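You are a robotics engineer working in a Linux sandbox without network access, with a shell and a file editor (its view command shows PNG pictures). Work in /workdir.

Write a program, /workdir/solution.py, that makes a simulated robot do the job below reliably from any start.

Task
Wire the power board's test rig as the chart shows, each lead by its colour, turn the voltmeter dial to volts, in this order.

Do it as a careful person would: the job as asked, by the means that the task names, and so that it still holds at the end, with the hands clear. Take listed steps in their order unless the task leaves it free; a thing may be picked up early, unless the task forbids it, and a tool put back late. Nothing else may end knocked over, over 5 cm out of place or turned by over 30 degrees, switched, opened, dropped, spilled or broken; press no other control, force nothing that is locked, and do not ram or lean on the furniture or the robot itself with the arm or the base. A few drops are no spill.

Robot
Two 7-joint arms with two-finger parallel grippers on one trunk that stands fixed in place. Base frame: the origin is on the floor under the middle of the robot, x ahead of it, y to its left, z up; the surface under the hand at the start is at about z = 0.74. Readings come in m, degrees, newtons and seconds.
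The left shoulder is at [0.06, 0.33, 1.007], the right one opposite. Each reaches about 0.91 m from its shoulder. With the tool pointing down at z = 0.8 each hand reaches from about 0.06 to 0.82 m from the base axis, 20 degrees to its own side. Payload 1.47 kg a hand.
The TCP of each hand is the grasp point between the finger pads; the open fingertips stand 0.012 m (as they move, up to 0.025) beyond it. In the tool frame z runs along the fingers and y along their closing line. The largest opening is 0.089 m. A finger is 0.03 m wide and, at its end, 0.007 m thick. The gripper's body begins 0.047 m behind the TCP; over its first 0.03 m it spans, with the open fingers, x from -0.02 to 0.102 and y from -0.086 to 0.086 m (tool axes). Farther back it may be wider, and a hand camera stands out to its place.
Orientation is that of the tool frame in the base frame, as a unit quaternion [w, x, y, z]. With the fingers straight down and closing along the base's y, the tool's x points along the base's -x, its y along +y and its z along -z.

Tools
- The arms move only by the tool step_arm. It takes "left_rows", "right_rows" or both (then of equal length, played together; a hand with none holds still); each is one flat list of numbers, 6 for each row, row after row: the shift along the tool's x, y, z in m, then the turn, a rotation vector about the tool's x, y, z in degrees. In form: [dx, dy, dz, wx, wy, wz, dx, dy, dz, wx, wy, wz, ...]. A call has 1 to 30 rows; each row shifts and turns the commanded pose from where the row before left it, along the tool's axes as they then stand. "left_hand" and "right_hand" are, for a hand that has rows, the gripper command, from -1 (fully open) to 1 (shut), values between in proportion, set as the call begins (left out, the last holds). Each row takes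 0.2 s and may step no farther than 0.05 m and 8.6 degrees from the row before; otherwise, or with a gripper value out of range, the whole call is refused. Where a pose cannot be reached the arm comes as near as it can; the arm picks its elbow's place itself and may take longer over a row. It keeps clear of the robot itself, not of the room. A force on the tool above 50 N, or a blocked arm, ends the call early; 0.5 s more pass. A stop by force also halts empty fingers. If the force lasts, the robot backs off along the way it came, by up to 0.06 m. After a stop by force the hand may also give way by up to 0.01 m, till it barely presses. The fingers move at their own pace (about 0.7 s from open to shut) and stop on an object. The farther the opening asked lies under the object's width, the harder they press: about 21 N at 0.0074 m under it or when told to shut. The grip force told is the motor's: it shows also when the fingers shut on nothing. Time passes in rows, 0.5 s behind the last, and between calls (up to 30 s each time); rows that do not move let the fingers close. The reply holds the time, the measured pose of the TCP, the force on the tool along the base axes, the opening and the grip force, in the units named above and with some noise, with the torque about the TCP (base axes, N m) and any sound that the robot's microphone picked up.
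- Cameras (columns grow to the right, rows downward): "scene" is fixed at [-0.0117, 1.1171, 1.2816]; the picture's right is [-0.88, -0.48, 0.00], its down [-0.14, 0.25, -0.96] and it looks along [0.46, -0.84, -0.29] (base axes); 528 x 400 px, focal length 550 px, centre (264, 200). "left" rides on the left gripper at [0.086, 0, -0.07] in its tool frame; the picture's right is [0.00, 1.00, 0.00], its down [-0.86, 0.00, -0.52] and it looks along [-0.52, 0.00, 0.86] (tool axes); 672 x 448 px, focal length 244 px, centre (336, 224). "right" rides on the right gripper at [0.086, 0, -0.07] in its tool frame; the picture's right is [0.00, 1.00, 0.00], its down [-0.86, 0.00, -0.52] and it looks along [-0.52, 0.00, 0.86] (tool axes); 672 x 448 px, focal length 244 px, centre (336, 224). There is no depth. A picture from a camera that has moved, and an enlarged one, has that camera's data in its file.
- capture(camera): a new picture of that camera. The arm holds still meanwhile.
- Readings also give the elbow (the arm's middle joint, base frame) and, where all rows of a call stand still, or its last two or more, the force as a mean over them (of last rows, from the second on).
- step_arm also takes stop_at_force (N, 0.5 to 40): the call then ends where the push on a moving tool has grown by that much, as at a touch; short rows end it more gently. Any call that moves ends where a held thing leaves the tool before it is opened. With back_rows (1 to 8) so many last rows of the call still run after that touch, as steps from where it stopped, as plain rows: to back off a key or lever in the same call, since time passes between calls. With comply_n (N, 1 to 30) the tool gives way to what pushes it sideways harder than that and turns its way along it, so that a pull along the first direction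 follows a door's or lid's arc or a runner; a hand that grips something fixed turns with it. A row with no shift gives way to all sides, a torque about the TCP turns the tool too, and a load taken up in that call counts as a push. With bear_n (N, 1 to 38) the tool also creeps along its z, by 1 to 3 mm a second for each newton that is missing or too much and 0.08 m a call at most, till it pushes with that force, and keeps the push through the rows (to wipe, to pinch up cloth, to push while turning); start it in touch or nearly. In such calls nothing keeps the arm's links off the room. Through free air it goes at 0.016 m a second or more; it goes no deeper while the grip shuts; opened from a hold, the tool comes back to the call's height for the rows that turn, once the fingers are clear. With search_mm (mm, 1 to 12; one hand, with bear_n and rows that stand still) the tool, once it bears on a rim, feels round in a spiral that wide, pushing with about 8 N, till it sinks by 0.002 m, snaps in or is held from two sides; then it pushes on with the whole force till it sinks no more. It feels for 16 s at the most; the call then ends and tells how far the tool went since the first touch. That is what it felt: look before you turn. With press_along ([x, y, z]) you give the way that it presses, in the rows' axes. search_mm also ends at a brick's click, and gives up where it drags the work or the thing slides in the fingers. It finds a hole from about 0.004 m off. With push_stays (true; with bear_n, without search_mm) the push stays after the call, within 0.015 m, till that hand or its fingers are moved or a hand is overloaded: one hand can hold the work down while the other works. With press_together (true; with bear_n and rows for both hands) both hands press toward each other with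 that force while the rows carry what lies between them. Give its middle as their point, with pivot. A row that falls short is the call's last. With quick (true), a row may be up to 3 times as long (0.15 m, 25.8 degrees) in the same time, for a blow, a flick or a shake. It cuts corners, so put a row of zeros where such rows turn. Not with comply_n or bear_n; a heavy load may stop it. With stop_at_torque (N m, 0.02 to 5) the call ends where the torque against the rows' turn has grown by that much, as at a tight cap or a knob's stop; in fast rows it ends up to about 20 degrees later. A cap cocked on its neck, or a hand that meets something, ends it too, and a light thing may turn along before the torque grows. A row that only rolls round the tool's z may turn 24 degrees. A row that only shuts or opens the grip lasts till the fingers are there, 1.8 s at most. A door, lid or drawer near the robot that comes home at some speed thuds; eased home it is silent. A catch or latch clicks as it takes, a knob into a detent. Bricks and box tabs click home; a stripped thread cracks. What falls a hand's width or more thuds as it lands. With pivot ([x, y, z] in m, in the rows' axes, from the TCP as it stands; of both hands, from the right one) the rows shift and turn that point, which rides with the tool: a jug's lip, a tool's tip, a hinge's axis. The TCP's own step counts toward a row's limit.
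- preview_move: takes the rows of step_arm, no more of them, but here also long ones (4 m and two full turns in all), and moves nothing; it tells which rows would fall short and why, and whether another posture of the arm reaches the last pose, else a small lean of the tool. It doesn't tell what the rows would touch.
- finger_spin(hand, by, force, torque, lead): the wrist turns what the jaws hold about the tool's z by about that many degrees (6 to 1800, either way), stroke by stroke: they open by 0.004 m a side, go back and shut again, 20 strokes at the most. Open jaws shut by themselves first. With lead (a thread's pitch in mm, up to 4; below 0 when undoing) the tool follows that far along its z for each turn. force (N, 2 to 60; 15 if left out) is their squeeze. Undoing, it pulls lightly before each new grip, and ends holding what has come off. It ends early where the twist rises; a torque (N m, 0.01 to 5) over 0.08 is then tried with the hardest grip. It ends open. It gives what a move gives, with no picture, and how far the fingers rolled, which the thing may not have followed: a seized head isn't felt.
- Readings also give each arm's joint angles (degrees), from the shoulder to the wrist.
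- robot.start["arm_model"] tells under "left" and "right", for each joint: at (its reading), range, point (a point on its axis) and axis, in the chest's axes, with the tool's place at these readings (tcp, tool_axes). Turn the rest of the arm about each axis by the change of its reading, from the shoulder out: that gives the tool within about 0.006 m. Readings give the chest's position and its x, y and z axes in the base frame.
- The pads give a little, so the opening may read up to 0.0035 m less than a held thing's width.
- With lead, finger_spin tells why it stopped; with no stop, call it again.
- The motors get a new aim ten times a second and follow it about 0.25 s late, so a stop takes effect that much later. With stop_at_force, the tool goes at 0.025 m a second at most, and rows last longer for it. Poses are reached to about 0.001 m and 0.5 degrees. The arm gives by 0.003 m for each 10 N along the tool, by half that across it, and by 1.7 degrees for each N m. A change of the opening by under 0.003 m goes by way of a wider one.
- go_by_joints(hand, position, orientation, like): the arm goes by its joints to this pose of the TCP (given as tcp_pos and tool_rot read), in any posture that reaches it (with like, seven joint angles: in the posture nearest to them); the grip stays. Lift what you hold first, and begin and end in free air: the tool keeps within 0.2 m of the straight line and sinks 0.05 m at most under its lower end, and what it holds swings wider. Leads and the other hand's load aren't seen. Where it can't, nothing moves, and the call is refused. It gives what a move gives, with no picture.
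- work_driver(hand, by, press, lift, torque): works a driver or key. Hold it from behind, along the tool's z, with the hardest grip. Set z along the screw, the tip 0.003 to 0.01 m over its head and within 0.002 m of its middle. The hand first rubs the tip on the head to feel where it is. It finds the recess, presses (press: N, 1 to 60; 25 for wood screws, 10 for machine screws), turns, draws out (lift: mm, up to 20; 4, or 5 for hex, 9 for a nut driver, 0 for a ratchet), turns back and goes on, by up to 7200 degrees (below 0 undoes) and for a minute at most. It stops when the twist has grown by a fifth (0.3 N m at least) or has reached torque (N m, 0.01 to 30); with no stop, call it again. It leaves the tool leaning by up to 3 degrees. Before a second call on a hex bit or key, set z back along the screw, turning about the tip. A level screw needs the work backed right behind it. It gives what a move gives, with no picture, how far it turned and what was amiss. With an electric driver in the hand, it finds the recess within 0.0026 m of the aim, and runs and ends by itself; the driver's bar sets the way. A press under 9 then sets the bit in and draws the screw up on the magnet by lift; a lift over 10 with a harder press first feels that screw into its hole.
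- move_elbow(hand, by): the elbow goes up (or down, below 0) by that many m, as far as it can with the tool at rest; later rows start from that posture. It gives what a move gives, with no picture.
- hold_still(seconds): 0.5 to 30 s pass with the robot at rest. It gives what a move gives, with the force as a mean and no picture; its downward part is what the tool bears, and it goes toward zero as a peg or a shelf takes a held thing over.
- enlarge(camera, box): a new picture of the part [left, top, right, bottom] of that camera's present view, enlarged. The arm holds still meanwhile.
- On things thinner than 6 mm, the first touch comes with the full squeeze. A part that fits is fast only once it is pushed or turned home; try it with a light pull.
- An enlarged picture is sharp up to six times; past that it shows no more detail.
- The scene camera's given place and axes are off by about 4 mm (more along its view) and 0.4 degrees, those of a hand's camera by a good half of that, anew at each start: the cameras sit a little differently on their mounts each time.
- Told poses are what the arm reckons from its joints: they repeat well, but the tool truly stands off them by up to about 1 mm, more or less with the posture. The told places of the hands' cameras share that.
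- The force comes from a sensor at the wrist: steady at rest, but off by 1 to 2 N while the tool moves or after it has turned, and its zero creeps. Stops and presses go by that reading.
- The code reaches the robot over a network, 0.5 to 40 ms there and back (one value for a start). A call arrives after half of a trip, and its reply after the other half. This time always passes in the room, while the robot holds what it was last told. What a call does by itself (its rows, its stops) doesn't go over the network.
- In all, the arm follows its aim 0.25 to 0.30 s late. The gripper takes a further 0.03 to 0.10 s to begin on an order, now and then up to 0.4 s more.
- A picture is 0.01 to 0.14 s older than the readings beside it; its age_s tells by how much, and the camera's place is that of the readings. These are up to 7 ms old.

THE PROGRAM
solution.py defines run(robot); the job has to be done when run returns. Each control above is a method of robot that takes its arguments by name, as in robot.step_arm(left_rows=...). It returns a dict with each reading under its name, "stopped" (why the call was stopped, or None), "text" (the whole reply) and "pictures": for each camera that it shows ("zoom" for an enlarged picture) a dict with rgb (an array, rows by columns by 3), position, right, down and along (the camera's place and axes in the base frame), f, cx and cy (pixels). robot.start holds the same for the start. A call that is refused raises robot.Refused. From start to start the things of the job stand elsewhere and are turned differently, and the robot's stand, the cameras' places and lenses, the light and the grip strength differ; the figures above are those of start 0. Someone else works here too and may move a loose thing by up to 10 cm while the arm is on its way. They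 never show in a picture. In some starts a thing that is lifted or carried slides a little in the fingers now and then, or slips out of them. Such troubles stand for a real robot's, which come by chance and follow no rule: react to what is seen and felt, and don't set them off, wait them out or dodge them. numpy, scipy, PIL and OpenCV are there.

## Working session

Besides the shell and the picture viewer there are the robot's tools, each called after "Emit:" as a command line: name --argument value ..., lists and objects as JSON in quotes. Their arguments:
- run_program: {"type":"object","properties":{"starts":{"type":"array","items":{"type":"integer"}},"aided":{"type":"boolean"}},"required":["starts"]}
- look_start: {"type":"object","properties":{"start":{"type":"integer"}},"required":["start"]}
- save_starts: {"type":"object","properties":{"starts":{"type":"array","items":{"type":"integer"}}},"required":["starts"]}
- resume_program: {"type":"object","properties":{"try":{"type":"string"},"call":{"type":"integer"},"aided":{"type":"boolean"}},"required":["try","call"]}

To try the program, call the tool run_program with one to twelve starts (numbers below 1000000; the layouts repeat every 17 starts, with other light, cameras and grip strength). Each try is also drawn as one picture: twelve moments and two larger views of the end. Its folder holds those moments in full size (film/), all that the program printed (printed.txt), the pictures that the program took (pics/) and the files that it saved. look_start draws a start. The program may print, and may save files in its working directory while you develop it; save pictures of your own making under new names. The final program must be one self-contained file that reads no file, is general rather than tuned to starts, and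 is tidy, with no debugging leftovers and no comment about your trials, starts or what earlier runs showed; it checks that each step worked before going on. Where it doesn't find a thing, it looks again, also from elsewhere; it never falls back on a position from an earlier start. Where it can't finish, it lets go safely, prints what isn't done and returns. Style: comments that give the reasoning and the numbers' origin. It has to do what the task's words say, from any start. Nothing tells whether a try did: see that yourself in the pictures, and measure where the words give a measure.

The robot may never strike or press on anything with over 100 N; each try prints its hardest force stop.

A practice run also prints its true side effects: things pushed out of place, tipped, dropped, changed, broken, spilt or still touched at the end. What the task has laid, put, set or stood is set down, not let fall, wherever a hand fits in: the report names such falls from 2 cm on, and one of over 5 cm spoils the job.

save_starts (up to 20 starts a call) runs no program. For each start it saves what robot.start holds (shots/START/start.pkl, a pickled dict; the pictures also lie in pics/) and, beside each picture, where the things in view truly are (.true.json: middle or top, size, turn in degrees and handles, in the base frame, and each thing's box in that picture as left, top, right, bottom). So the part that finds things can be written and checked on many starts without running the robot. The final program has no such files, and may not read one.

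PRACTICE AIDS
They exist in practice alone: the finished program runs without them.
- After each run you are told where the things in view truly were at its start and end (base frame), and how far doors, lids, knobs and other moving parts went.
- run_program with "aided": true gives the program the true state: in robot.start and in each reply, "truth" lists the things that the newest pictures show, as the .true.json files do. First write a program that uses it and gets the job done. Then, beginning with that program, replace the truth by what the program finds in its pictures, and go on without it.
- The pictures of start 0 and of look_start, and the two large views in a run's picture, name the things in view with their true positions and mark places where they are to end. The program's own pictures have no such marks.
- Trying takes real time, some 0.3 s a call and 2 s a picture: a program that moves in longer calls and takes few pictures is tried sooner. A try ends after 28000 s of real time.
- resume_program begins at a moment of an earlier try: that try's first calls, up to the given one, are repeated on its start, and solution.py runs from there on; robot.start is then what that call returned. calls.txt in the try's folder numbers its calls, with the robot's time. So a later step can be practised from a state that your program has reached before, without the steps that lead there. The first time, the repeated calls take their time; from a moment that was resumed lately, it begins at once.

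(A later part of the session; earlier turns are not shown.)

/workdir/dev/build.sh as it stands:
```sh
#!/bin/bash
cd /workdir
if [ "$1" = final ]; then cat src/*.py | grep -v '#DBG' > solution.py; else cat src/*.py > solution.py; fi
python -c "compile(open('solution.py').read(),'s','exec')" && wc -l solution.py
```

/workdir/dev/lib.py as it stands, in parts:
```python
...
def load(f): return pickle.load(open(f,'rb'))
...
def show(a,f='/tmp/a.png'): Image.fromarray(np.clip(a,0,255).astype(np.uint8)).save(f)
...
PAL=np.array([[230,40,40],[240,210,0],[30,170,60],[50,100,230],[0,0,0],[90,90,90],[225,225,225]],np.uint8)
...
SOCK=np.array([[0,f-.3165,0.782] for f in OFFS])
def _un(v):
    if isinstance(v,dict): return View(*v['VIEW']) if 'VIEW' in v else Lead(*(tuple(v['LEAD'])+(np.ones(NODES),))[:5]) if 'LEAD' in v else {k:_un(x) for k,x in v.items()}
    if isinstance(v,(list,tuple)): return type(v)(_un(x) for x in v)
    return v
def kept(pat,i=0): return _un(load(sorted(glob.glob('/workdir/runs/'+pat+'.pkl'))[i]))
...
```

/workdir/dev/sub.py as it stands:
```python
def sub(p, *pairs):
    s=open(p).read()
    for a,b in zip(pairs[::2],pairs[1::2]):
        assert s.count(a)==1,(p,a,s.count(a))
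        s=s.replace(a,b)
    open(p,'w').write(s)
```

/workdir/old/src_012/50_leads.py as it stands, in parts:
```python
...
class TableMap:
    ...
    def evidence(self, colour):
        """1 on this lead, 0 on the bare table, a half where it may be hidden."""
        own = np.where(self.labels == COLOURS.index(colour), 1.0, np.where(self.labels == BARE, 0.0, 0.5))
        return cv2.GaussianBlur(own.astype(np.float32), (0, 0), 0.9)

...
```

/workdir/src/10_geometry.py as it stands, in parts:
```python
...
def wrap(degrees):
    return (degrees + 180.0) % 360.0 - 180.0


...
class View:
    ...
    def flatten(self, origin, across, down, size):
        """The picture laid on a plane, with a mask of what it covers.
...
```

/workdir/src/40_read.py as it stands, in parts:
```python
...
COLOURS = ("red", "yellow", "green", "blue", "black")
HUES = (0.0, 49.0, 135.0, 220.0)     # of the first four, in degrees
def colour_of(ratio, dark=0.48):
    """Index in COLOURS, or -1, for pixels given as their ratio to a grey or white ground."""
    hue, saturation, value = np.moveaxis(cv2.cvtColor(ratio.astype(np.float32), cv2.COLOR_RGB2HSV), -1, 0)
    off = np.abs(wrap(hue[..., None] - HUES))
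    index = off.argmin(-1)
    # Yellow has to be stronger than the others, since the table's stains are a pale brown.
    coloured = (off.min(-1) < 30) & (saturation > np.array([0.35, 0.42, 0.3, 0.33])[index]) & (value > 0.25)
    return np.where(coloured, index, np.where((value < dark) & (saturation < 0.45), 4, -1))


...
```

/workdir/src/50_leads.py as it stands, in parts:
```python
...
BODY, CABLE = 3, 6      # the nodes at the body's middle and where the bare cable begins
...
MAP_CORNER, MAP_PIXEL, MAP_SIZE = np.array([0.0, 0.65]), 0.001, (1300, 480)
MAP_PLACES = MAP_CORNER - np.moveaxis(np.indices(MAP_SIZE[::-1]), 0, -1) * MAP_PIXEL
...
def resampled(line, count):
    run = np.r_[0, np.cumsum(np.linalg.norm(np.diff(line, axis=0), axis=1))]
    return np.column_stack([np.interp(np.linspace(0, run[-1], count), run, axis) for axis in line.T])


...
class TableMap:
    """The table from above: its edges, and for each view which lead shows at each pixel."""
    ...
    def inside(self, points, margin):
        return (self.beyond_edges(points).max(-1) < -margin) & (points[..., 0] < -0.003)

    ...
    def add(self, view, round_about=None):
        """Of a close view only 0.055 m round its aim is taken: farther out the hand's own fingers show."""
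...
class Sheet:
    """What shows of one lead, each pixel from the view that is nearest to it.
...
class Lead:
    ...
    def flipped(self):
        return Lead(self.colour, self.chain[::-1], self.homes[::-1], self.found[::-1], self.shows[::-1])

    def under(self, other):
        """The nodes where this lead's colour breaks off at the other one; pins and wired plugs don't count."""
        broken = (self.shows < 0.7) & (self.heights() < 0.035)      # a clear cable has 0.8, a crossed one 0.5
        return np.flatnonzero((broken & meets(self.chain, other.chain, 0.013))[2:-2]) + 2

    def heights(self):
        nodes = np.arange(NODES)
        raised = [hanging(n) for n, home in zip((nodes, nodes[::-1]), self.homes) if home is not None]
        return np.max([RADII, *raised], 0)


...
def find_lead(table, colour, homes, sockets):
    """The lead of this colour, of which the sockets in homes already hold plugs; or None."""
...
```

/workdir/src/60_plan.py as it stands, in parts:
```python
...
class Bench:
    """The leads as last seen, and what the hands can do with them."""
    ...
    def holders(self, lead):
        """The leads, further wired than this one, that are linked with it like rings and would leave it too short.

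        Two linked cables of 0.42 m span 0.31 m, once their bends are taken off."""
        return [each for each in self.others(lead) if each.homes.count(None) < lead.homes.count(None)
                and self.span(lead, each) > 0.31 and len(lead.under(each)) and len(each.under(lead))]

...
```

```bash
cd /workdir && cp old/final_032.py solution.py && grep "SURVEY\|plan\|WIRE\|SHIFT\|FAIL\|DRAW" runs/033_start75/log.txt | cut -c1-200 | head -50
```

```text
SURVEY {'red': [], 'yellow': [], 'green': [], 'blue': [], 'black': []} [] 5
  plan [('yellow', 5, 0.02, 1.21), ('black', 11, 0.03, 1.21), ('black', 11, 0.03, 1.23), ('yellow', 1, 0.02, 1.3)]
WIRE yellow 5 left [-0.133  0.298] 6 0.02
SURVEY {'red': [], 'yellow': [5], 'green': [], 'blue': [], 'black': []} [] 5
  plan [('black', 11, 0.03, 1.43), ('yellow', 1, 0.04, 1.44), ('black', 11, 0.03, 1.45), ('green', 10, 0.03, 1.66)]
WIRE black 11 right [-0.086 -0.347] -16 0.03
SURVEY {'red': [], 'yellow': [5], 'green': [], 'blue': [], 'black': [11]} [] 5
  plan [('yellow', 1, 0.04, 1.48), ('green', 10, 0.03, 1.7), ('green', 8, 0.03, 1.76), ('blue', 6, 0.03, 2.01)]
WIRE yellow 1 left [-0.111  0.219] 41 0.04
SURVEY {'red': [], 'yellow': [1, 5], 'green': [], 'blue': [], 'black': [11]} [] 5
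  plan [('red', 2, 1.03, 2.99), ('green', 10, 0.03, 3.11), ('green', 8, 0.03, 3.28), ('blue', 3, 0.04, 3.3)]
DRAW green 26 right [-296.  -37.] -91 [-296. -383.  -15.] 0.6
SURVEY {'red': [], 'yellow': [1, 5], 'green': [], 'blue': [], 'black': [11]} [] 5
  plan [('red', 0, 0.02, 1.64), ('red', 2, 0.02, 1.64), ('blue', 6, 1.03, 1.67), ('blue', 6, 1.03, 1.81)]
WIRE red 0 left [-0.203  0.121] -5 0.02
SURVEY {'red': [0], 'yellow': [1, 5], 'green': [], 'blue': [], 'black': [11]} [] 5
  plan [('blue', 6, 1.03, 1.57), ('red', 2, 0.11, 1.65), ('blue', 6, 1.03, 1.71), ('green', 10, 0.1, 2.02)]
WIRE blue 6 right [-0.129 -0.182] 30 1.03
SHIFT blue 37 right [-256. -225.] 5 [-196.  -22.    0.] -1.66
SURVEY {'red': [0], 'yellow': [1, 5], 'green': [], 'blue': [], 'black': [11]} [] 5
  plan [('blue', 6, 0.04, 0.63), ('blue', 6, 0.03, 0.68), ('red', 2, 0.11, 0.7), ('green', 10, 0.11, 0.81)]
WIRE blue 6 right [-0.107 -0.084] -58 0.04
SURVEY {'red': [0], 'yellow': [1, 5], 'green': [], 'blue': [6], 'black': [11]} [] 5
  plan [('red', 2, 0.11, 0.68), ('green', 10, 0.11, 1.12), ('green', 10, 0.1, 1.14), ('green', 8, 0.05, 1.47)]
WIRE red 2 left [-0.192  0.084] 282 0.11
SURVEY {'red': [2, 0], 'yellow': [1, 5], 'green': [], 'blue': [6], 'black': [11]} [] 5
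  plan [('blue', 3, 0.04, 0.53), ('green', 10, 0.11, 1.02), ('green', 10, 0.1, 1.05), ('green', 8, 0.05, 1.37)]
WIRE blue 3 left [-0.11  -0.176] -22 0.04
SURVEY {'red': [2, 0], 'yellow': [1, 5], 'green': [], 'blue': [3, 6], 'black': [11]} [] 5
  plan [('black', 9, 0.03, 0.4), ('green', 10, 0.1, 0.57), ('green', 8, 1.05, 1.35), ('green', 10, 1.11, 1.36)]
WIRE black 9 right [-0.103 -0.4  ] -18 0.03
SURVEY {'red': [2, 0], 'yellow': [1, 5], 'green': [], 'blue': [3, 6], 'black': [9, 11]} [] 5
  plan [('green', 10, 0.1, 0.37), ('green', 8, 1.05, 1.25), ('green', 10, 1.11, 1.26), ('green', 8, 0.05, 1.56)]
WIRE green 10 right [-0.246  0.015] -271 0.1
SURVEY {'red': [2, 0], 'yellow': [1, 5], 'green': [10], 'blue': [3, 6], 'black': [9, 11]} [] 5
  plan [('green', 8, 1.05, 1.11)]
WIRE green 8 left [-0.153  0.073] 95 1.05
SHIFT green 10 right [-145.   12.] -76 [-198.    7.  -22.] -0.73
SURVEY {'red': [2, 0], 'yellow': [1, 5], 'green': [10], 'blue': [3, 6], 'black': [9, 11]} [] 5
  plan [('green', 8, 0.07, 0.2)]
WIRE green 8 left [-0.257  0.037] 153 0.07
SURVEY {'red': [2, 0], 'yellow': [1, 5], 'green': [8, 10], 'blue': [3, 6], 'black': [9, 11]} [] 5
SURVEY {'red': [2, 0], 'yellow': [1, 5], 'green': [8, 10], 'blue': [3, 6], 'black': [9, 11]} [] 5
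SURVEY {'red': [2, 0], 'yellow': [1, 5], 'green': [8, 10], 'blue': [3, 6], 'black': [9, 11]} [] 5
```

```bash
cd /workdir && export OMP_NUM_THREADS=1 && cat dev/lib.py | head -40; ls runs/033_start75/*survey* | head -5; cat dev/seq.py
```

```text
import sys,pickle,time,re,glob,json
from PIL import Image
def load(f): return pickle.load(open(f,'rb'))
for _f in sorted(glob.glob('/workdir/src/*.py')): exec(compile(open(_f).read(),_f,'exec'))
S7=[0,2,3,5,6,8,10,11,13,15]
def toolview(pic,h):
    a=np.array([[0,1,0],[-.8560,0,-.5170],[-.5170,0,.8560]])
    v=View.of(pic); return View(v.rgb,np.array([0.086,0.0003,-0.0704] if h=='l' else [0.0854,0.0004,-0.0696]),Rotation.from_matrix(a).as_matrix(),v.lens)
def cal7(s,h): return Mount([toolview(load(f'runs/007_start{s}/{n}{h}.pkl')[0],h) for n in 'ABCK'])
def show(a,f='/tmp/a.png'): Image.fromarray(np.clip(a,0,255).astype(np.uint8)).save(f)
OFFS=np.array([.661,.609,.526,.480,.434,.352,.306,.260,.214,.168,.076,.024,-.028])
def dial_of(s): return np.array([t for t in json.load(open(f'/workdir/shots/{s%17}/pics/000_scene.true.json'))['things']+json.load(open(f'/workdir/shots/{s%17}/pics/000_right.true.json'))['things'] if 'dial' in t['name']][0]['centre'])
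PAL=np.array([[230,40,40],[240,210,0],[30,170,60],[50,100,230],[0,0,0],[90,90,90],[225,225,225]],np.uint8)
def draw(table,leads,extra=(),scale=1):
    im=PAL[table.labels].copy(); im=(im*0.5+112).astype(np.uint8)
    im=cv2.resize(im,None,fx=scale,fy=scale,interpolation=cv2.INTER_NEAREST)
    def px(p): return np.round(((map_pixels(p)[...,::-1]+.5)*scale-.5)*8).astype(np.int32)
    for l in list(leads)+list(extra):
        if l is None: continue
        c=tuple(int(x) for x in PAL[COLOURS.index(l.colour)]*0.8)
        cv2.polylines(im,[px(l.chain)],False,c,1,cv2.LINE_AA,3)
        for k in (0,-1): cv2.circle(im,tuple(int(x) for x in px(l.chain[k])),20,(255,0,255) if l.found[k] else (0,255,255),-1,cv2.LINE_AA,3)
    return im
SOCK=np.array([[0,f-.3165,0.782] for f in OFFS])
def _un(v):
    if isinstance(v,dict): return View(*v['VIEW']) if 'VIEW' in v else Lead(*(tuple(v['LEAD'])+(np.ones(NODES),))[:5]) if 'LEAD' in v else {k:_un(x) for k,x in v.items()}
    if isinstance(v,(list,tuple)): return type(v)(_un(x) for x in v)
    return v
def kept(pat,i=0): return _un(load(sorted(glob.glob('/workdir/runs/'+pat+'.pkl'))[i]))
def note(*a): print(*a)
def keep(*a,**k): pass
runs/033_start75/k003_survey.pkl
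runs/033_start75/k007_survey.pkl
runs/033_start75/k011_survey.pkl
runs/033_start75/k015_survey.pkl
runs/033_start75/k018_survey.pkl
# seq.py run first last : surveys with traced chains (thin), the op and what was foreseen (dashed)
exec(open('dev/lib.py').read())
run,a,b=sys.argv[1],int(sys.argv[2]),int(sys.argv[3]); sc=float(sys.argv[4]) if len(sys.argv)>4 else .5
fs=sorted(glob.glob(f'runs/{run}/k*.pkl')); R=kept(f'{run}/k*_rig'); ims=[]
def flatmap(views,h):
    out=None
    for v in views:
        f,seen=v.flatten(np.r_[0.03,0.65,h+.004],-Y*.001,-X*.001,(1300,420)); f=f/np.median(f[seen],0)*150
        if out is None: out=f*seen[...,None]
        else: m=seen.copy(); m[:,:650]=False; out[m]=f[m]
    return np.clip(out,0,255).astype(np.uint8).copy()
px=lambda p:np.round((np.array([0.03,.65])-p)[...,::-1]*1000*8).astype(np.int32)
for i,f in enumerate(fs):
    n=int(f.split('/')[-1][1:4])
    if not(a<=n<=b and 'survey' in f): continue
    K=_un(load(f)); im=flatmap(K['views'],K['table'])
    for l in K['leads']: cv2.polylines(im,[px(l.chain)],False,(255,255,255),1,cv2.LINE_AA,3)
    for g in fs[i+1:i+3]:
        if 'survey' in g: break
        O=_un(load(g))
        if 'shift' in g:
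            for p in O['foreseen']: cv2.circle(im,tuple(map(int,px(p))),20,(255,0,255),-1,cv2.LINE_AA,3)
            cv2.arrowedLine(im,tuple(map(int,px(O['place']))),tuple(map(int,px(O['way'][-1,:2]))),(0,255,255),2,cv2.LINE_AA,3)
        if 'wire' in g: cv2.arrowedLine(im,tuple(map(int,px(O['lead'].chain[3]))),tuple(map(int,px(R['sockets'][O['socket'],:2]))),(0,255,255),2,cv2.LINE_AA,3,.05)
    im=cv2.resize(im[:,200:1150],None,fx=sc,fy=sc,interpolation=cv2.INTER_AREA); cv2.putText(im,str(n),(3,im.shape[0]-5),0,.6,(255,255,0),2); ims.append(im)
c=3 if sc<=.5 else 2 if sc<=.75 else 1
while len(ims)%c: ims.append(ims[0]*0)
show(np.vstack([np.hstack(ims[i:i+c]) for i in range(0,len(ims),c)]))
```

```bash
cd /workdir && export OMP_NUM_THREADS=1 && python dev/seq.py 033_start75 15 15 1.1 && python - <<'E'
exec(open('dev/lib.py').read())
K=kept('033_start75/k015_survey'); L={l.colour:l for l in K['leads']}
g,y=L['green'],L['yellow']
print(g.under(y),np.round(g.shows[g.under(y)],2),np.round(g.chain[g.under(y)],3)); print(y.under(g),np.round(y.shows[y.under(g)],2),np.round(y.heights()[y.under(g)],3),np.round(y.chain[y.under(g)],3))
print(np.round(cKDTree(y.chain).query(g.chain)[0].min(),4))
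E
```

```text
[11 12 13] [0.67 0.01 0.59] [[-0.166  0.009]
 [-0.176  0.009]
 [-0.186  0.008]]
[33 34 35 36 37 38 39 40 41 42 43 44] [0.   0.   0.01 0.12 0.39 0.38 0.44 0.47 0.49 0.5  0.   0.  ] [0.002 0.002 0.002 0.002 0.002 0.004 0.007 0.011 0.016 0.022 0.028 0.033] [[-0.208  0.014]
 [-0.197  0.008]
 [-0.183  0.008]
 [-0.169  0.009]
 [-0.156  0.011]
 [-0.143  0.014]
 [-0.13   0.017]
 [-0.118  0.022]
 [-0.107  0.028]
 [-0.096  0.031]
 [-0.086  0.034]
 [-0.075  0.033]]
0.0006
```

View /tmp/a.png

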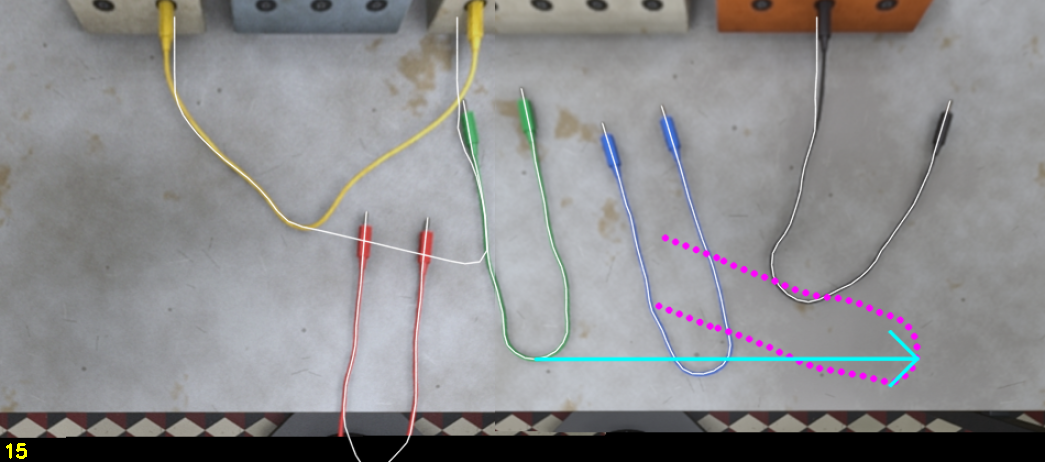

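```bash
cd /workdir && export OMP_NUM_THREADS=1 && python - <<'E'
exec(open('dev/lib.py').read())
K=kept('033_start75/k015_survey'); R=kept('033_start75/k*_rig'); T=TableMap(K['views'],K['table'])
S=Sheet(T,'yellow',R['sockets'][[1,5]])
a=np.hstack([PAL[l][:300,330:720] for l in T.layers]+[np.repeat((S.evidence[:300,330:720]*255)[...,None],3,2)+ (S.source[:300,330:720,None]*[0,0,60])])
show(cv2.resize(a.astype(np.float32),None,fx=1.15,fy=1.15)); print(R['sockets'][[1,5]],[v.position for v in T.views])
E
```

```text
[[ 2.39789439e-04  2.91835913e-01  7.81777248e-01]
 [-1.38645202e-04  3.48717992e-02  7.82101531e-01]] [array([-0.27606306,  0.20996895,  1.1965126 ]), array([-0.27270608, -0.20957548,  1.19356988])]
```

View /tmp/a.png

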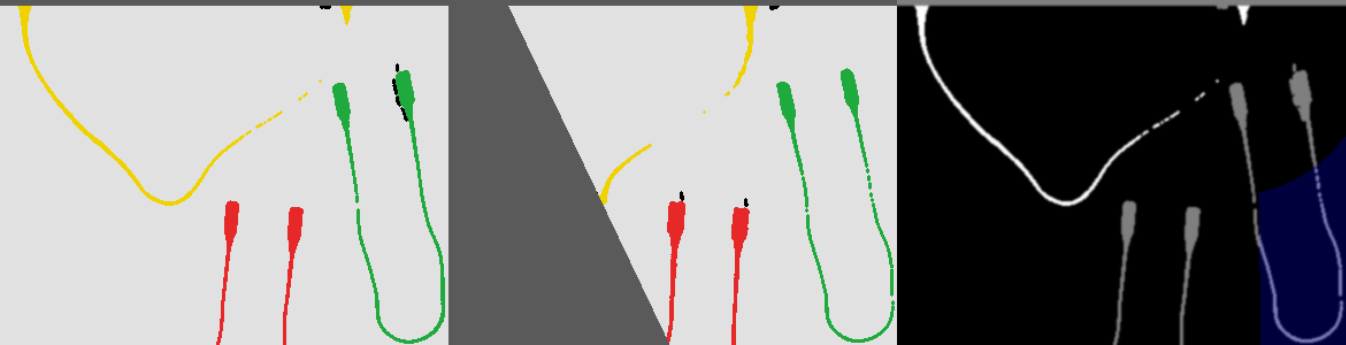

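```bash
cd /workdir && export OMP_NUM_THREADS=1 && cat > dev/t31.py <<'E'
exec(open('dev/lib.py').read())
def ratio_of(T,view):
    flat,seen=T.flatten(view); seen&=T.inside(MAP_PLACES,0.002); grey=np.median(flat[seen],0)
    light=np.where(seen,(flat/grey).mean(2),1.0)
    shade=cv2.medianBlur(np.clip(light[::2,::2]*128,1,255).astype(np.uint8),31)/np.float32(128)
    return flat/(grey*cv2.resize(shade,MAP_SIZE)[...,None]),seen,grey
if __name__=='__main__':
    K=kept('033_start75/k015_survey'); T=TableMap(K['views'],K['table'])
    r,seen,grey=ratio_of(T,K['views'][0]); hsv=cv2.cvtColor(r.astype(np.float32),cv2.COLOR_RGB2HSV); print(grey)
    for row in range(20,110,10):
        c0={True:615,False:545}[row<85]; c=c0+hsv[row,c0:c0+(25 if row<85 else 70),1].argmax() if row>50 else 625+hsv[row,625:640,1].argmax()
        print(row,c,np.round(hsv[row,c-2:c+3,0]),np.round(hsv[row,c-2:c+3,1],2),np.round(hsv[row,c-2:c+3,2],2))
    for run in ['033_start75','031_start60','031_start61','031_start63','031_start65','031_start66','031_start67','031_start68','031_start69','027_start55','027_start70','027_start87','027_start89','027_start28','027_start38']:
        K=kept(run+'/k003_survey'); T=TableMap(K['views'],K['table']); out=[]
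        near=cKDTree(np.vstack([resampled(l.chain,300) for l in K['leads']])).query(MAP_PLACES,distance_upper_bound=.015)[0]<.015
        for v in K['views']:
            r,seen,grey=ratio_of(T,v); hsv=cv2.cvtColor(r.astype(np.float32),cv2.COLOR_RGB2HSV)
            m=seen&~near&(hsv[...,1]>.2)&(np.abs(hsv[...,0]-49)<30)&(MAP_PLACES[...,0]<-.01)
            rise=(r[...,:2].mean(2)-r[...,2])
            out.append((int(m.sum()),np.round(np.percentile(hsv[m],[50,99],axis=0).astype(float),2).tolist() if m.any() else None))
        print(run,out)
E
python dev/t31.py
```

```text
[185.49536 181.69073 165.19753]
20 631 [49. 51. 53. 54. 54.] [0.33 0.42 0.45 0.42 0.34] [1.11 1.25 1.36 1.39 1.28]
30 630 [53. 54. 55. 56. 54.] [0.34 0.43 0.44 0.38 0.3 ] [1.12 1.25 1.37 1.36 1.26]
40 627 [52. 53. 55. 56. 57.] [0.26 0.36 0.41 0.39 0.31] [1.13 1.23 1.32 1.34 1.28]
50 625 [55. 55. 55. 52. 43.] [0.41 0.36 0.28 0.17 0.07] [1.33 1.32 1.22 1.12 1.07]
60 616 [52. 54. 56. 58. 59.] [0.3  0.39 0.42 0.41 0.38] [1.05 1.18 1.28 1.32 1.26]
70 627 [122. 135. 142. 142. 141.] [0.13 0.14 0.15 0.15 0.13] [0.96 1.04 1.06 1.06 1.06]
80 622 [130. 132. 133. 135. 137.] [0.45 0.55 0.55 0.52 0.51] [0.59 0.63 0.75 0.91 1.03]
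90 584 [53. 53. 54. 55. 55.] [0.37 0.41 0.43 0.43 0.4 ] [1.15 1.23 1.26 1.27 1.25]
100 570 [52. 52. 52. 52. 53.] [0.44 0.47 0.48 0.46 0.41] [1.23 1.26 1.26 1.23 1.18]
033_start75 [(1198, [[39.85, 0.22, 0.93], [44.27, 0.28, 1.03]]), (1484, [[40.7, 0.24, 0.88], [71.82, 0.5, 1.05]])]
031_start60 [(1232, [[39.86, 0.22, 0.92], [42.94, 0.27, 1.07]]), (1791, [[40.07, 0.25, 0.34], [76.9, 0.68, 1.09]])]
031_start61 [(1651, [[37.61, 0.23, 0.94], [43.01, 0.28, 1.07]]), (2327, [[38.97, 0.24, 0.86], [72.59, 1.0, 1.05]])]
031_start63 [(1186, [[39.91, 0.22, 0.93], [42.75, 0.27, 1.05]]), (1419, [[40.45, 0.29, 0.42], [64.95, 0.59, 1.05]])]
031_start65 [(1570, [[40.24, 0.22, 0.91], [43.03, 0.27, 1.05]]), (2257, [[41.19, 0.24, 0.88], [75.8, 0.76, 1.03]])]
031_start66 [(1092, [[39.36, 0.22, 0.92], [43.22, 0.28, 1.04]]), (1784, [[40.49, 0.27, 0.44], [76.73, 0.77, 1.03]])]
031_start67 [(1168, [[39.88, 0.22, 0.91], [42.83, 0.28, 0.98]]), (1761, [[40.12, 0.31, 0.34], [75.35, 0.71, 0.97]])]
031_start68 [(1548, [[40.25, 0.22, 0.92], [45.16, 0.29, 1.04]]), (1958, [[40.69, 0.24, 0.88], [75.36, 0.65, 1.04]])]
031_start69 [(1492, [[39.57, 0.22, 0.91], [42.55, 0.27, 1.02]]), (2242, [[39.6, 0.25, 0.86], [69.64, 0.88, 1.02]])]Traceback (most recent call last):
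  File "/workdir/dev/t31.py", line 14, in <module>
    K=kept(run+'/k003_survey'); T=TableMap(K['views'],K['table']); out=[]
  File "<string>", line 29, in kept
IndexError: list index out of range
```

```bash
cd /workdir && export OMP_NUM_THREADS=1 && cat > dev/t32.py <<'E'
exec(open('dev/lib.py').read())
old=colour_of
def new(ratio, dark=0.48):
    hue, saturation, value = np.moveaxis(cv2.cvtColor(ratio.astype(np.float32), cv2.COLOR_RGB2HSV), -1, 0)
    off = np.abs(wrap(hue[..., None] - HUES))
    index = off.argmin(-1)
    least = np.where(value > 1.15, 0.3, np.array([0.35, 0.42, 0.3, 0.33])[index])
    coloured = (off.min(-1) < 30) & (saturation > least) & (value > 0.25)
    return np.where(coloured, index, np.where((value < dark) & (saturation < 0.45), 4, -1))
def bare(l,T): return int(((l.shows<0.2)&T.inside(l.chain,0.005))[CABLE+1:-CABLE-1].sum())
res=[]
for run in sorted(glob.glob('runs/03[13]_*')+glob.glob('runs/027_*')):
    R=kept(run[5:]+'/k*_rig')
    for f in sorted(glob.glob(run+'/k*_survey.pkl'))[:-2]:
        K=_un(load(f)); colour_of=new; T=TableMap(K['views'],K['table'])
        for l in K['leads']:
            n=find_lead(T,l.colour,K['wired'][l.colour],R['sockets']) if l.colour=='yellow' else l
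            d=min(np.abs(a.chain[[BODY,-1-BODY]]-l.chain[[BODY,-1-BODY]]).max() for a in (n,n.flipped()))
            res.append((f[5:-11],l.colour,bare(l,T),bare(n,T),round(d*1000,1),sum(l.found),sum(n.found)))
pickle.dump(res,open('/tmp/t32.pkl','wb'))
Y_=[r for r in res if r[1]=='yellow']; print(len(Y_),'old',np.bincount([r[2] for r in Y_]),'new',np.bincount([r[3] for r in Y_]),'moved',np.percentile([r[4] for r in Y_],[50,90,99]))
print([r for r in Y_ if r[3]>r[2] or r[3]>3 or r[4]>2 or r[5]!=r[6]])
for c in COLOURS: print(c,np.bincount([r[2] for r in res if r[1]==c]))
E
timeout 570 python dev/t32.py
```

```text
212 old [129   9  30   4  10   2   3   3   2   2   5   2   0   2   0   2   2   0
   1   2   1   1] new [150  22  23   7   5   3   1   0   0   0   0   1] moved [0.    0.4   0.889]
[('027_start28/k024', 'yellow', 0, 2, np.float64(0.0), 2, 2), ('027_start38/k018', 'yellow', 1, 2, np.float64(0.0), 2, 2), ('027_start87/k057', 'yellow', 2, 5, np.float64(0.0), 2, 2), ('027_start87/k060', 'yellow', 3, 4, np.float64(0.0), 2, 2), ('027_start87/k063', 'yellow', 2, 4, np.float64(0.0), 2, 2), ('027_start87/k069', 'yellow', 2, 4, np.float64(0.0), 2, 2), ('027_start87/k072', 'yellow', 2, 3, np.float64(0.0), 2, 2), ('027_start87/k075', 'yellow', 2, 3, np.float64(0.0), 2, 2), ('027_start89/k018', 'yellow', 0, 1, np.float64(0.0), 2, 2), ('031_start63/k023', 'yellow', 21, 4, np.float64(0.0), 2, 2), ('031_start63/k039', 'yellow', 19, 11, np.float64(0.0), 2, 2), ('031_start66/k031', 'yellow', 8, 5, np.float64(0.0), 2, 2), ('031_start66/k035', 'yellow', 7, 6, np.float64(0.0), 2, 2), ('031_start66/k039', 'yellow', 6, 5, np.float64(0.0), 2, 2), ('033_start75/k003', 'yellow', 4, 4, np.float64(0.7), np.int64(2), np.int64(2))]
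red [170  13  19   0   3   0   6   1]
yellow [129   9  30   4  10   2   3   3   2   2   5   2   0   2   0   2   2   0
   1   2   1   1]
green [144  27  21   4   5   5   3   0   0   0   1   0   0   0   0   0   2]
blue [132  24  25   8   4  10   3   2   0   0   0   0   1   2   1]
black [137  15  16   9   8   7   5   4   5   0   0   1   1   1   2   1]
```

```bash
cd /workdir && export OMP_NUM_THREADS=1 && cat > dev/t33.py <<'E'
exec(open('dev/lib.py').read())
W=dict(red=(2,0),yellow=(1,5),green=(8,10),blue=(3,6),black=(9,11))
for run in sorted(glob.glob('runs/03[13]_*')+glob.glob('runs/027_*')+glob.glob('runs/021_*')+glob.glob('runs/019_*')):
    seen=set()
    for f in sorted(glob.glob(run+'/k*_survey.pkl')):
        K=_un(load(f)); B=Bench(None,K['leads'],SOCK,W,None,[])
        for l in B.leads:
            for h in B.holders(l):
                if (l.colour,h.colour) in seen: continue
                seen.add((l.colour,h.colour))
                print(f[5:-11],l.colour,h.colour,h.homes,int((l.shows<.2)[7:-7].sum()),int((h.shows<.2)[7:-7].sum()),np.round(l.shows[l.under(h)],1),np.round(h.shows[h.under(l)],1))
E
timeout 570 python dev/t33.py | cut -c1-200
```

```text
019_start36/k006 green red (2, None) 1 0 [0.6 0.5 0.1 0.2] [0.2]
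019_start36/k015 green yellow (1, None) 1 0 [0.2 0.6] [0.5 0.6]
019_start38/k009 green red (2, None) 0 0 [0.7 0.3 0.2] [0.4 0.2]
019_start41/k006 green yellow (5, None) 0 1 [0.4] [0.1]
019_start45/k009 red green (10, None) 2 3 [0.2 0.2 0.5] [0.7 0.1 0.2 0.1 0.1]
019_start47/k012 green red (0, None) 0 2 [0.2 0.2 0.2] [0.  0.2 0.5]
021_start55/k011 green red (2, None) 2 1 [0.1 0.1] [0.3 0.1]
021_start55/k020 green yellow (1, 5) 0 2 [0.2 0.2 0.3 0.3] [0.6 0.1 0.1]
021_start62/k009 red green (10, None) 2 1 [0.7 0.2 0.2] [0.5 0.3 0.2 0.1]
021_start64/k012 green red (0, None) 0 2 [0.3 0.2 0.2] [0.1 0.2 0.3]
021_start70/k006 green red (2, None) 2 1 [0.5 0.2 0.2 0.7 0.7] [0.1]
021_start70/k015 green yellow (1, None) 1 0 [0.5] [0.5]
021_start72/k009 green red (2, None) 2 2 [0.7 0.7 0.1 0.1] [0.2 0.1]
021_start72/k012 green yellow (1, 5) 3 10 [0.5 0.2 0.3] [0.2 0.5 0.1 0.1 0.4 0.4 0.4 0.4 0.4 0.2 0.4 0.4 0.4 0.4 0.  0. ]
027_start28/k009 red green (8, None) 0 0 [0.3 0.3] [0.3 0.3]
027_start38/k009 green red (2, None) 0 1 [0.3 0.3] [0.4 0.2]
027_start38/k018 green yellow (1, 5) 2 1 [0.2 0.2 0.2 0.3] [0.2 0.3 0.2]
027_start55/k010 green red (2, None) 1 1 [0.2 0.2] [0.3 0.1]
027_start55/k019 green yellow (1, 5) 1 2 [0.3 0.4 0.2 0.5 0.5 0.5] [0.6 0.2 0.1]
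027_start70/k006 green red (2, None) 1 1 [0.2 0.3] [0.1]
027_start70/k015 green yellow (1, None) 1 0 [0.2 0.4 0.3] [0.5]
027_start87/k006 green red (2, None) 0 0 [0.3 0.3 0.7] [0.3]
027_start87/k015 green yellow (1, None) 2 0 [0.2 0.3] [0.5 0.6]
027_start89/k009 green red (2, None) 0 0 [0.2 0.4] [0.3 0.3]
027_start89/k018 green yellow (1, 5) 1 0 [0.2 0.2 0.3 0.3] [0.2 0.3 0.2]
033_start75/k007 green yellow (5, None) 0 4 [0.4] [0. 0.]
```

```bash
cd /workdir && export OMP_NUM_THREADS=1 && python - <<'E'
exec(open('dev/sub.py').read())
sub('src/40_read.py',
'''    # Yellow has to be stronger than the others, since the table's stains are a pale brown.
    coloured = (off.min(-1) < 30) & (saturation > np.array([0.35, 0.42, 0.3, 0.33])[index]) & (value > 0.25)
''',
'''    # Yellow has to be stronger than the others, since the table's stains are a pale brown. A cable's sheen
    # is pale too, but 1.2 times as bright as the table or more, and a stain 1.1 times at the most.
    least = np.where(value > 1.15, 0.3, np.array([0.35, 0.42, 0.3, 0.33])[index])
    coloured = (off.min(-1) < 30) & (saturation > least) & (value > 0.25)
''')
E
sh dev/build.sh final; grep -c "DBG" solution.py; awk 'length>120{print FILENAME": "FNR}' solution.py; diff solution.py old/final_032.py; cp solution.py old/final_034.py; md5sum solution.py
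```

```text
1856 solution.py
0
274,277c274,275
<     # Yellow has to be stronger than the others, since the table's stains are a pale brown. A cable's sheen
<     # is pale too, but 1.2 times as bright as the table or more, and a stain 1.1 times at the most.
<     least = np.where(value > 1.15, 0.3, np.array([0.35, 0.42, 0.3, 0.33])[index])
<     coloured = (off.min(-1) < 30) & (saturation > least) & (value > 0.25)
---
>     # Yellow has to be stronger than the others, since the table's stains are a pale brown.
>     coloured = (off.min(-1) < 30) & (saturation > np.array([0.35, 0.42, 0.3, 0.33])[index]) & (value > 0.25)
6253cf729309fea93f5a4558744bf372  solution.py
```

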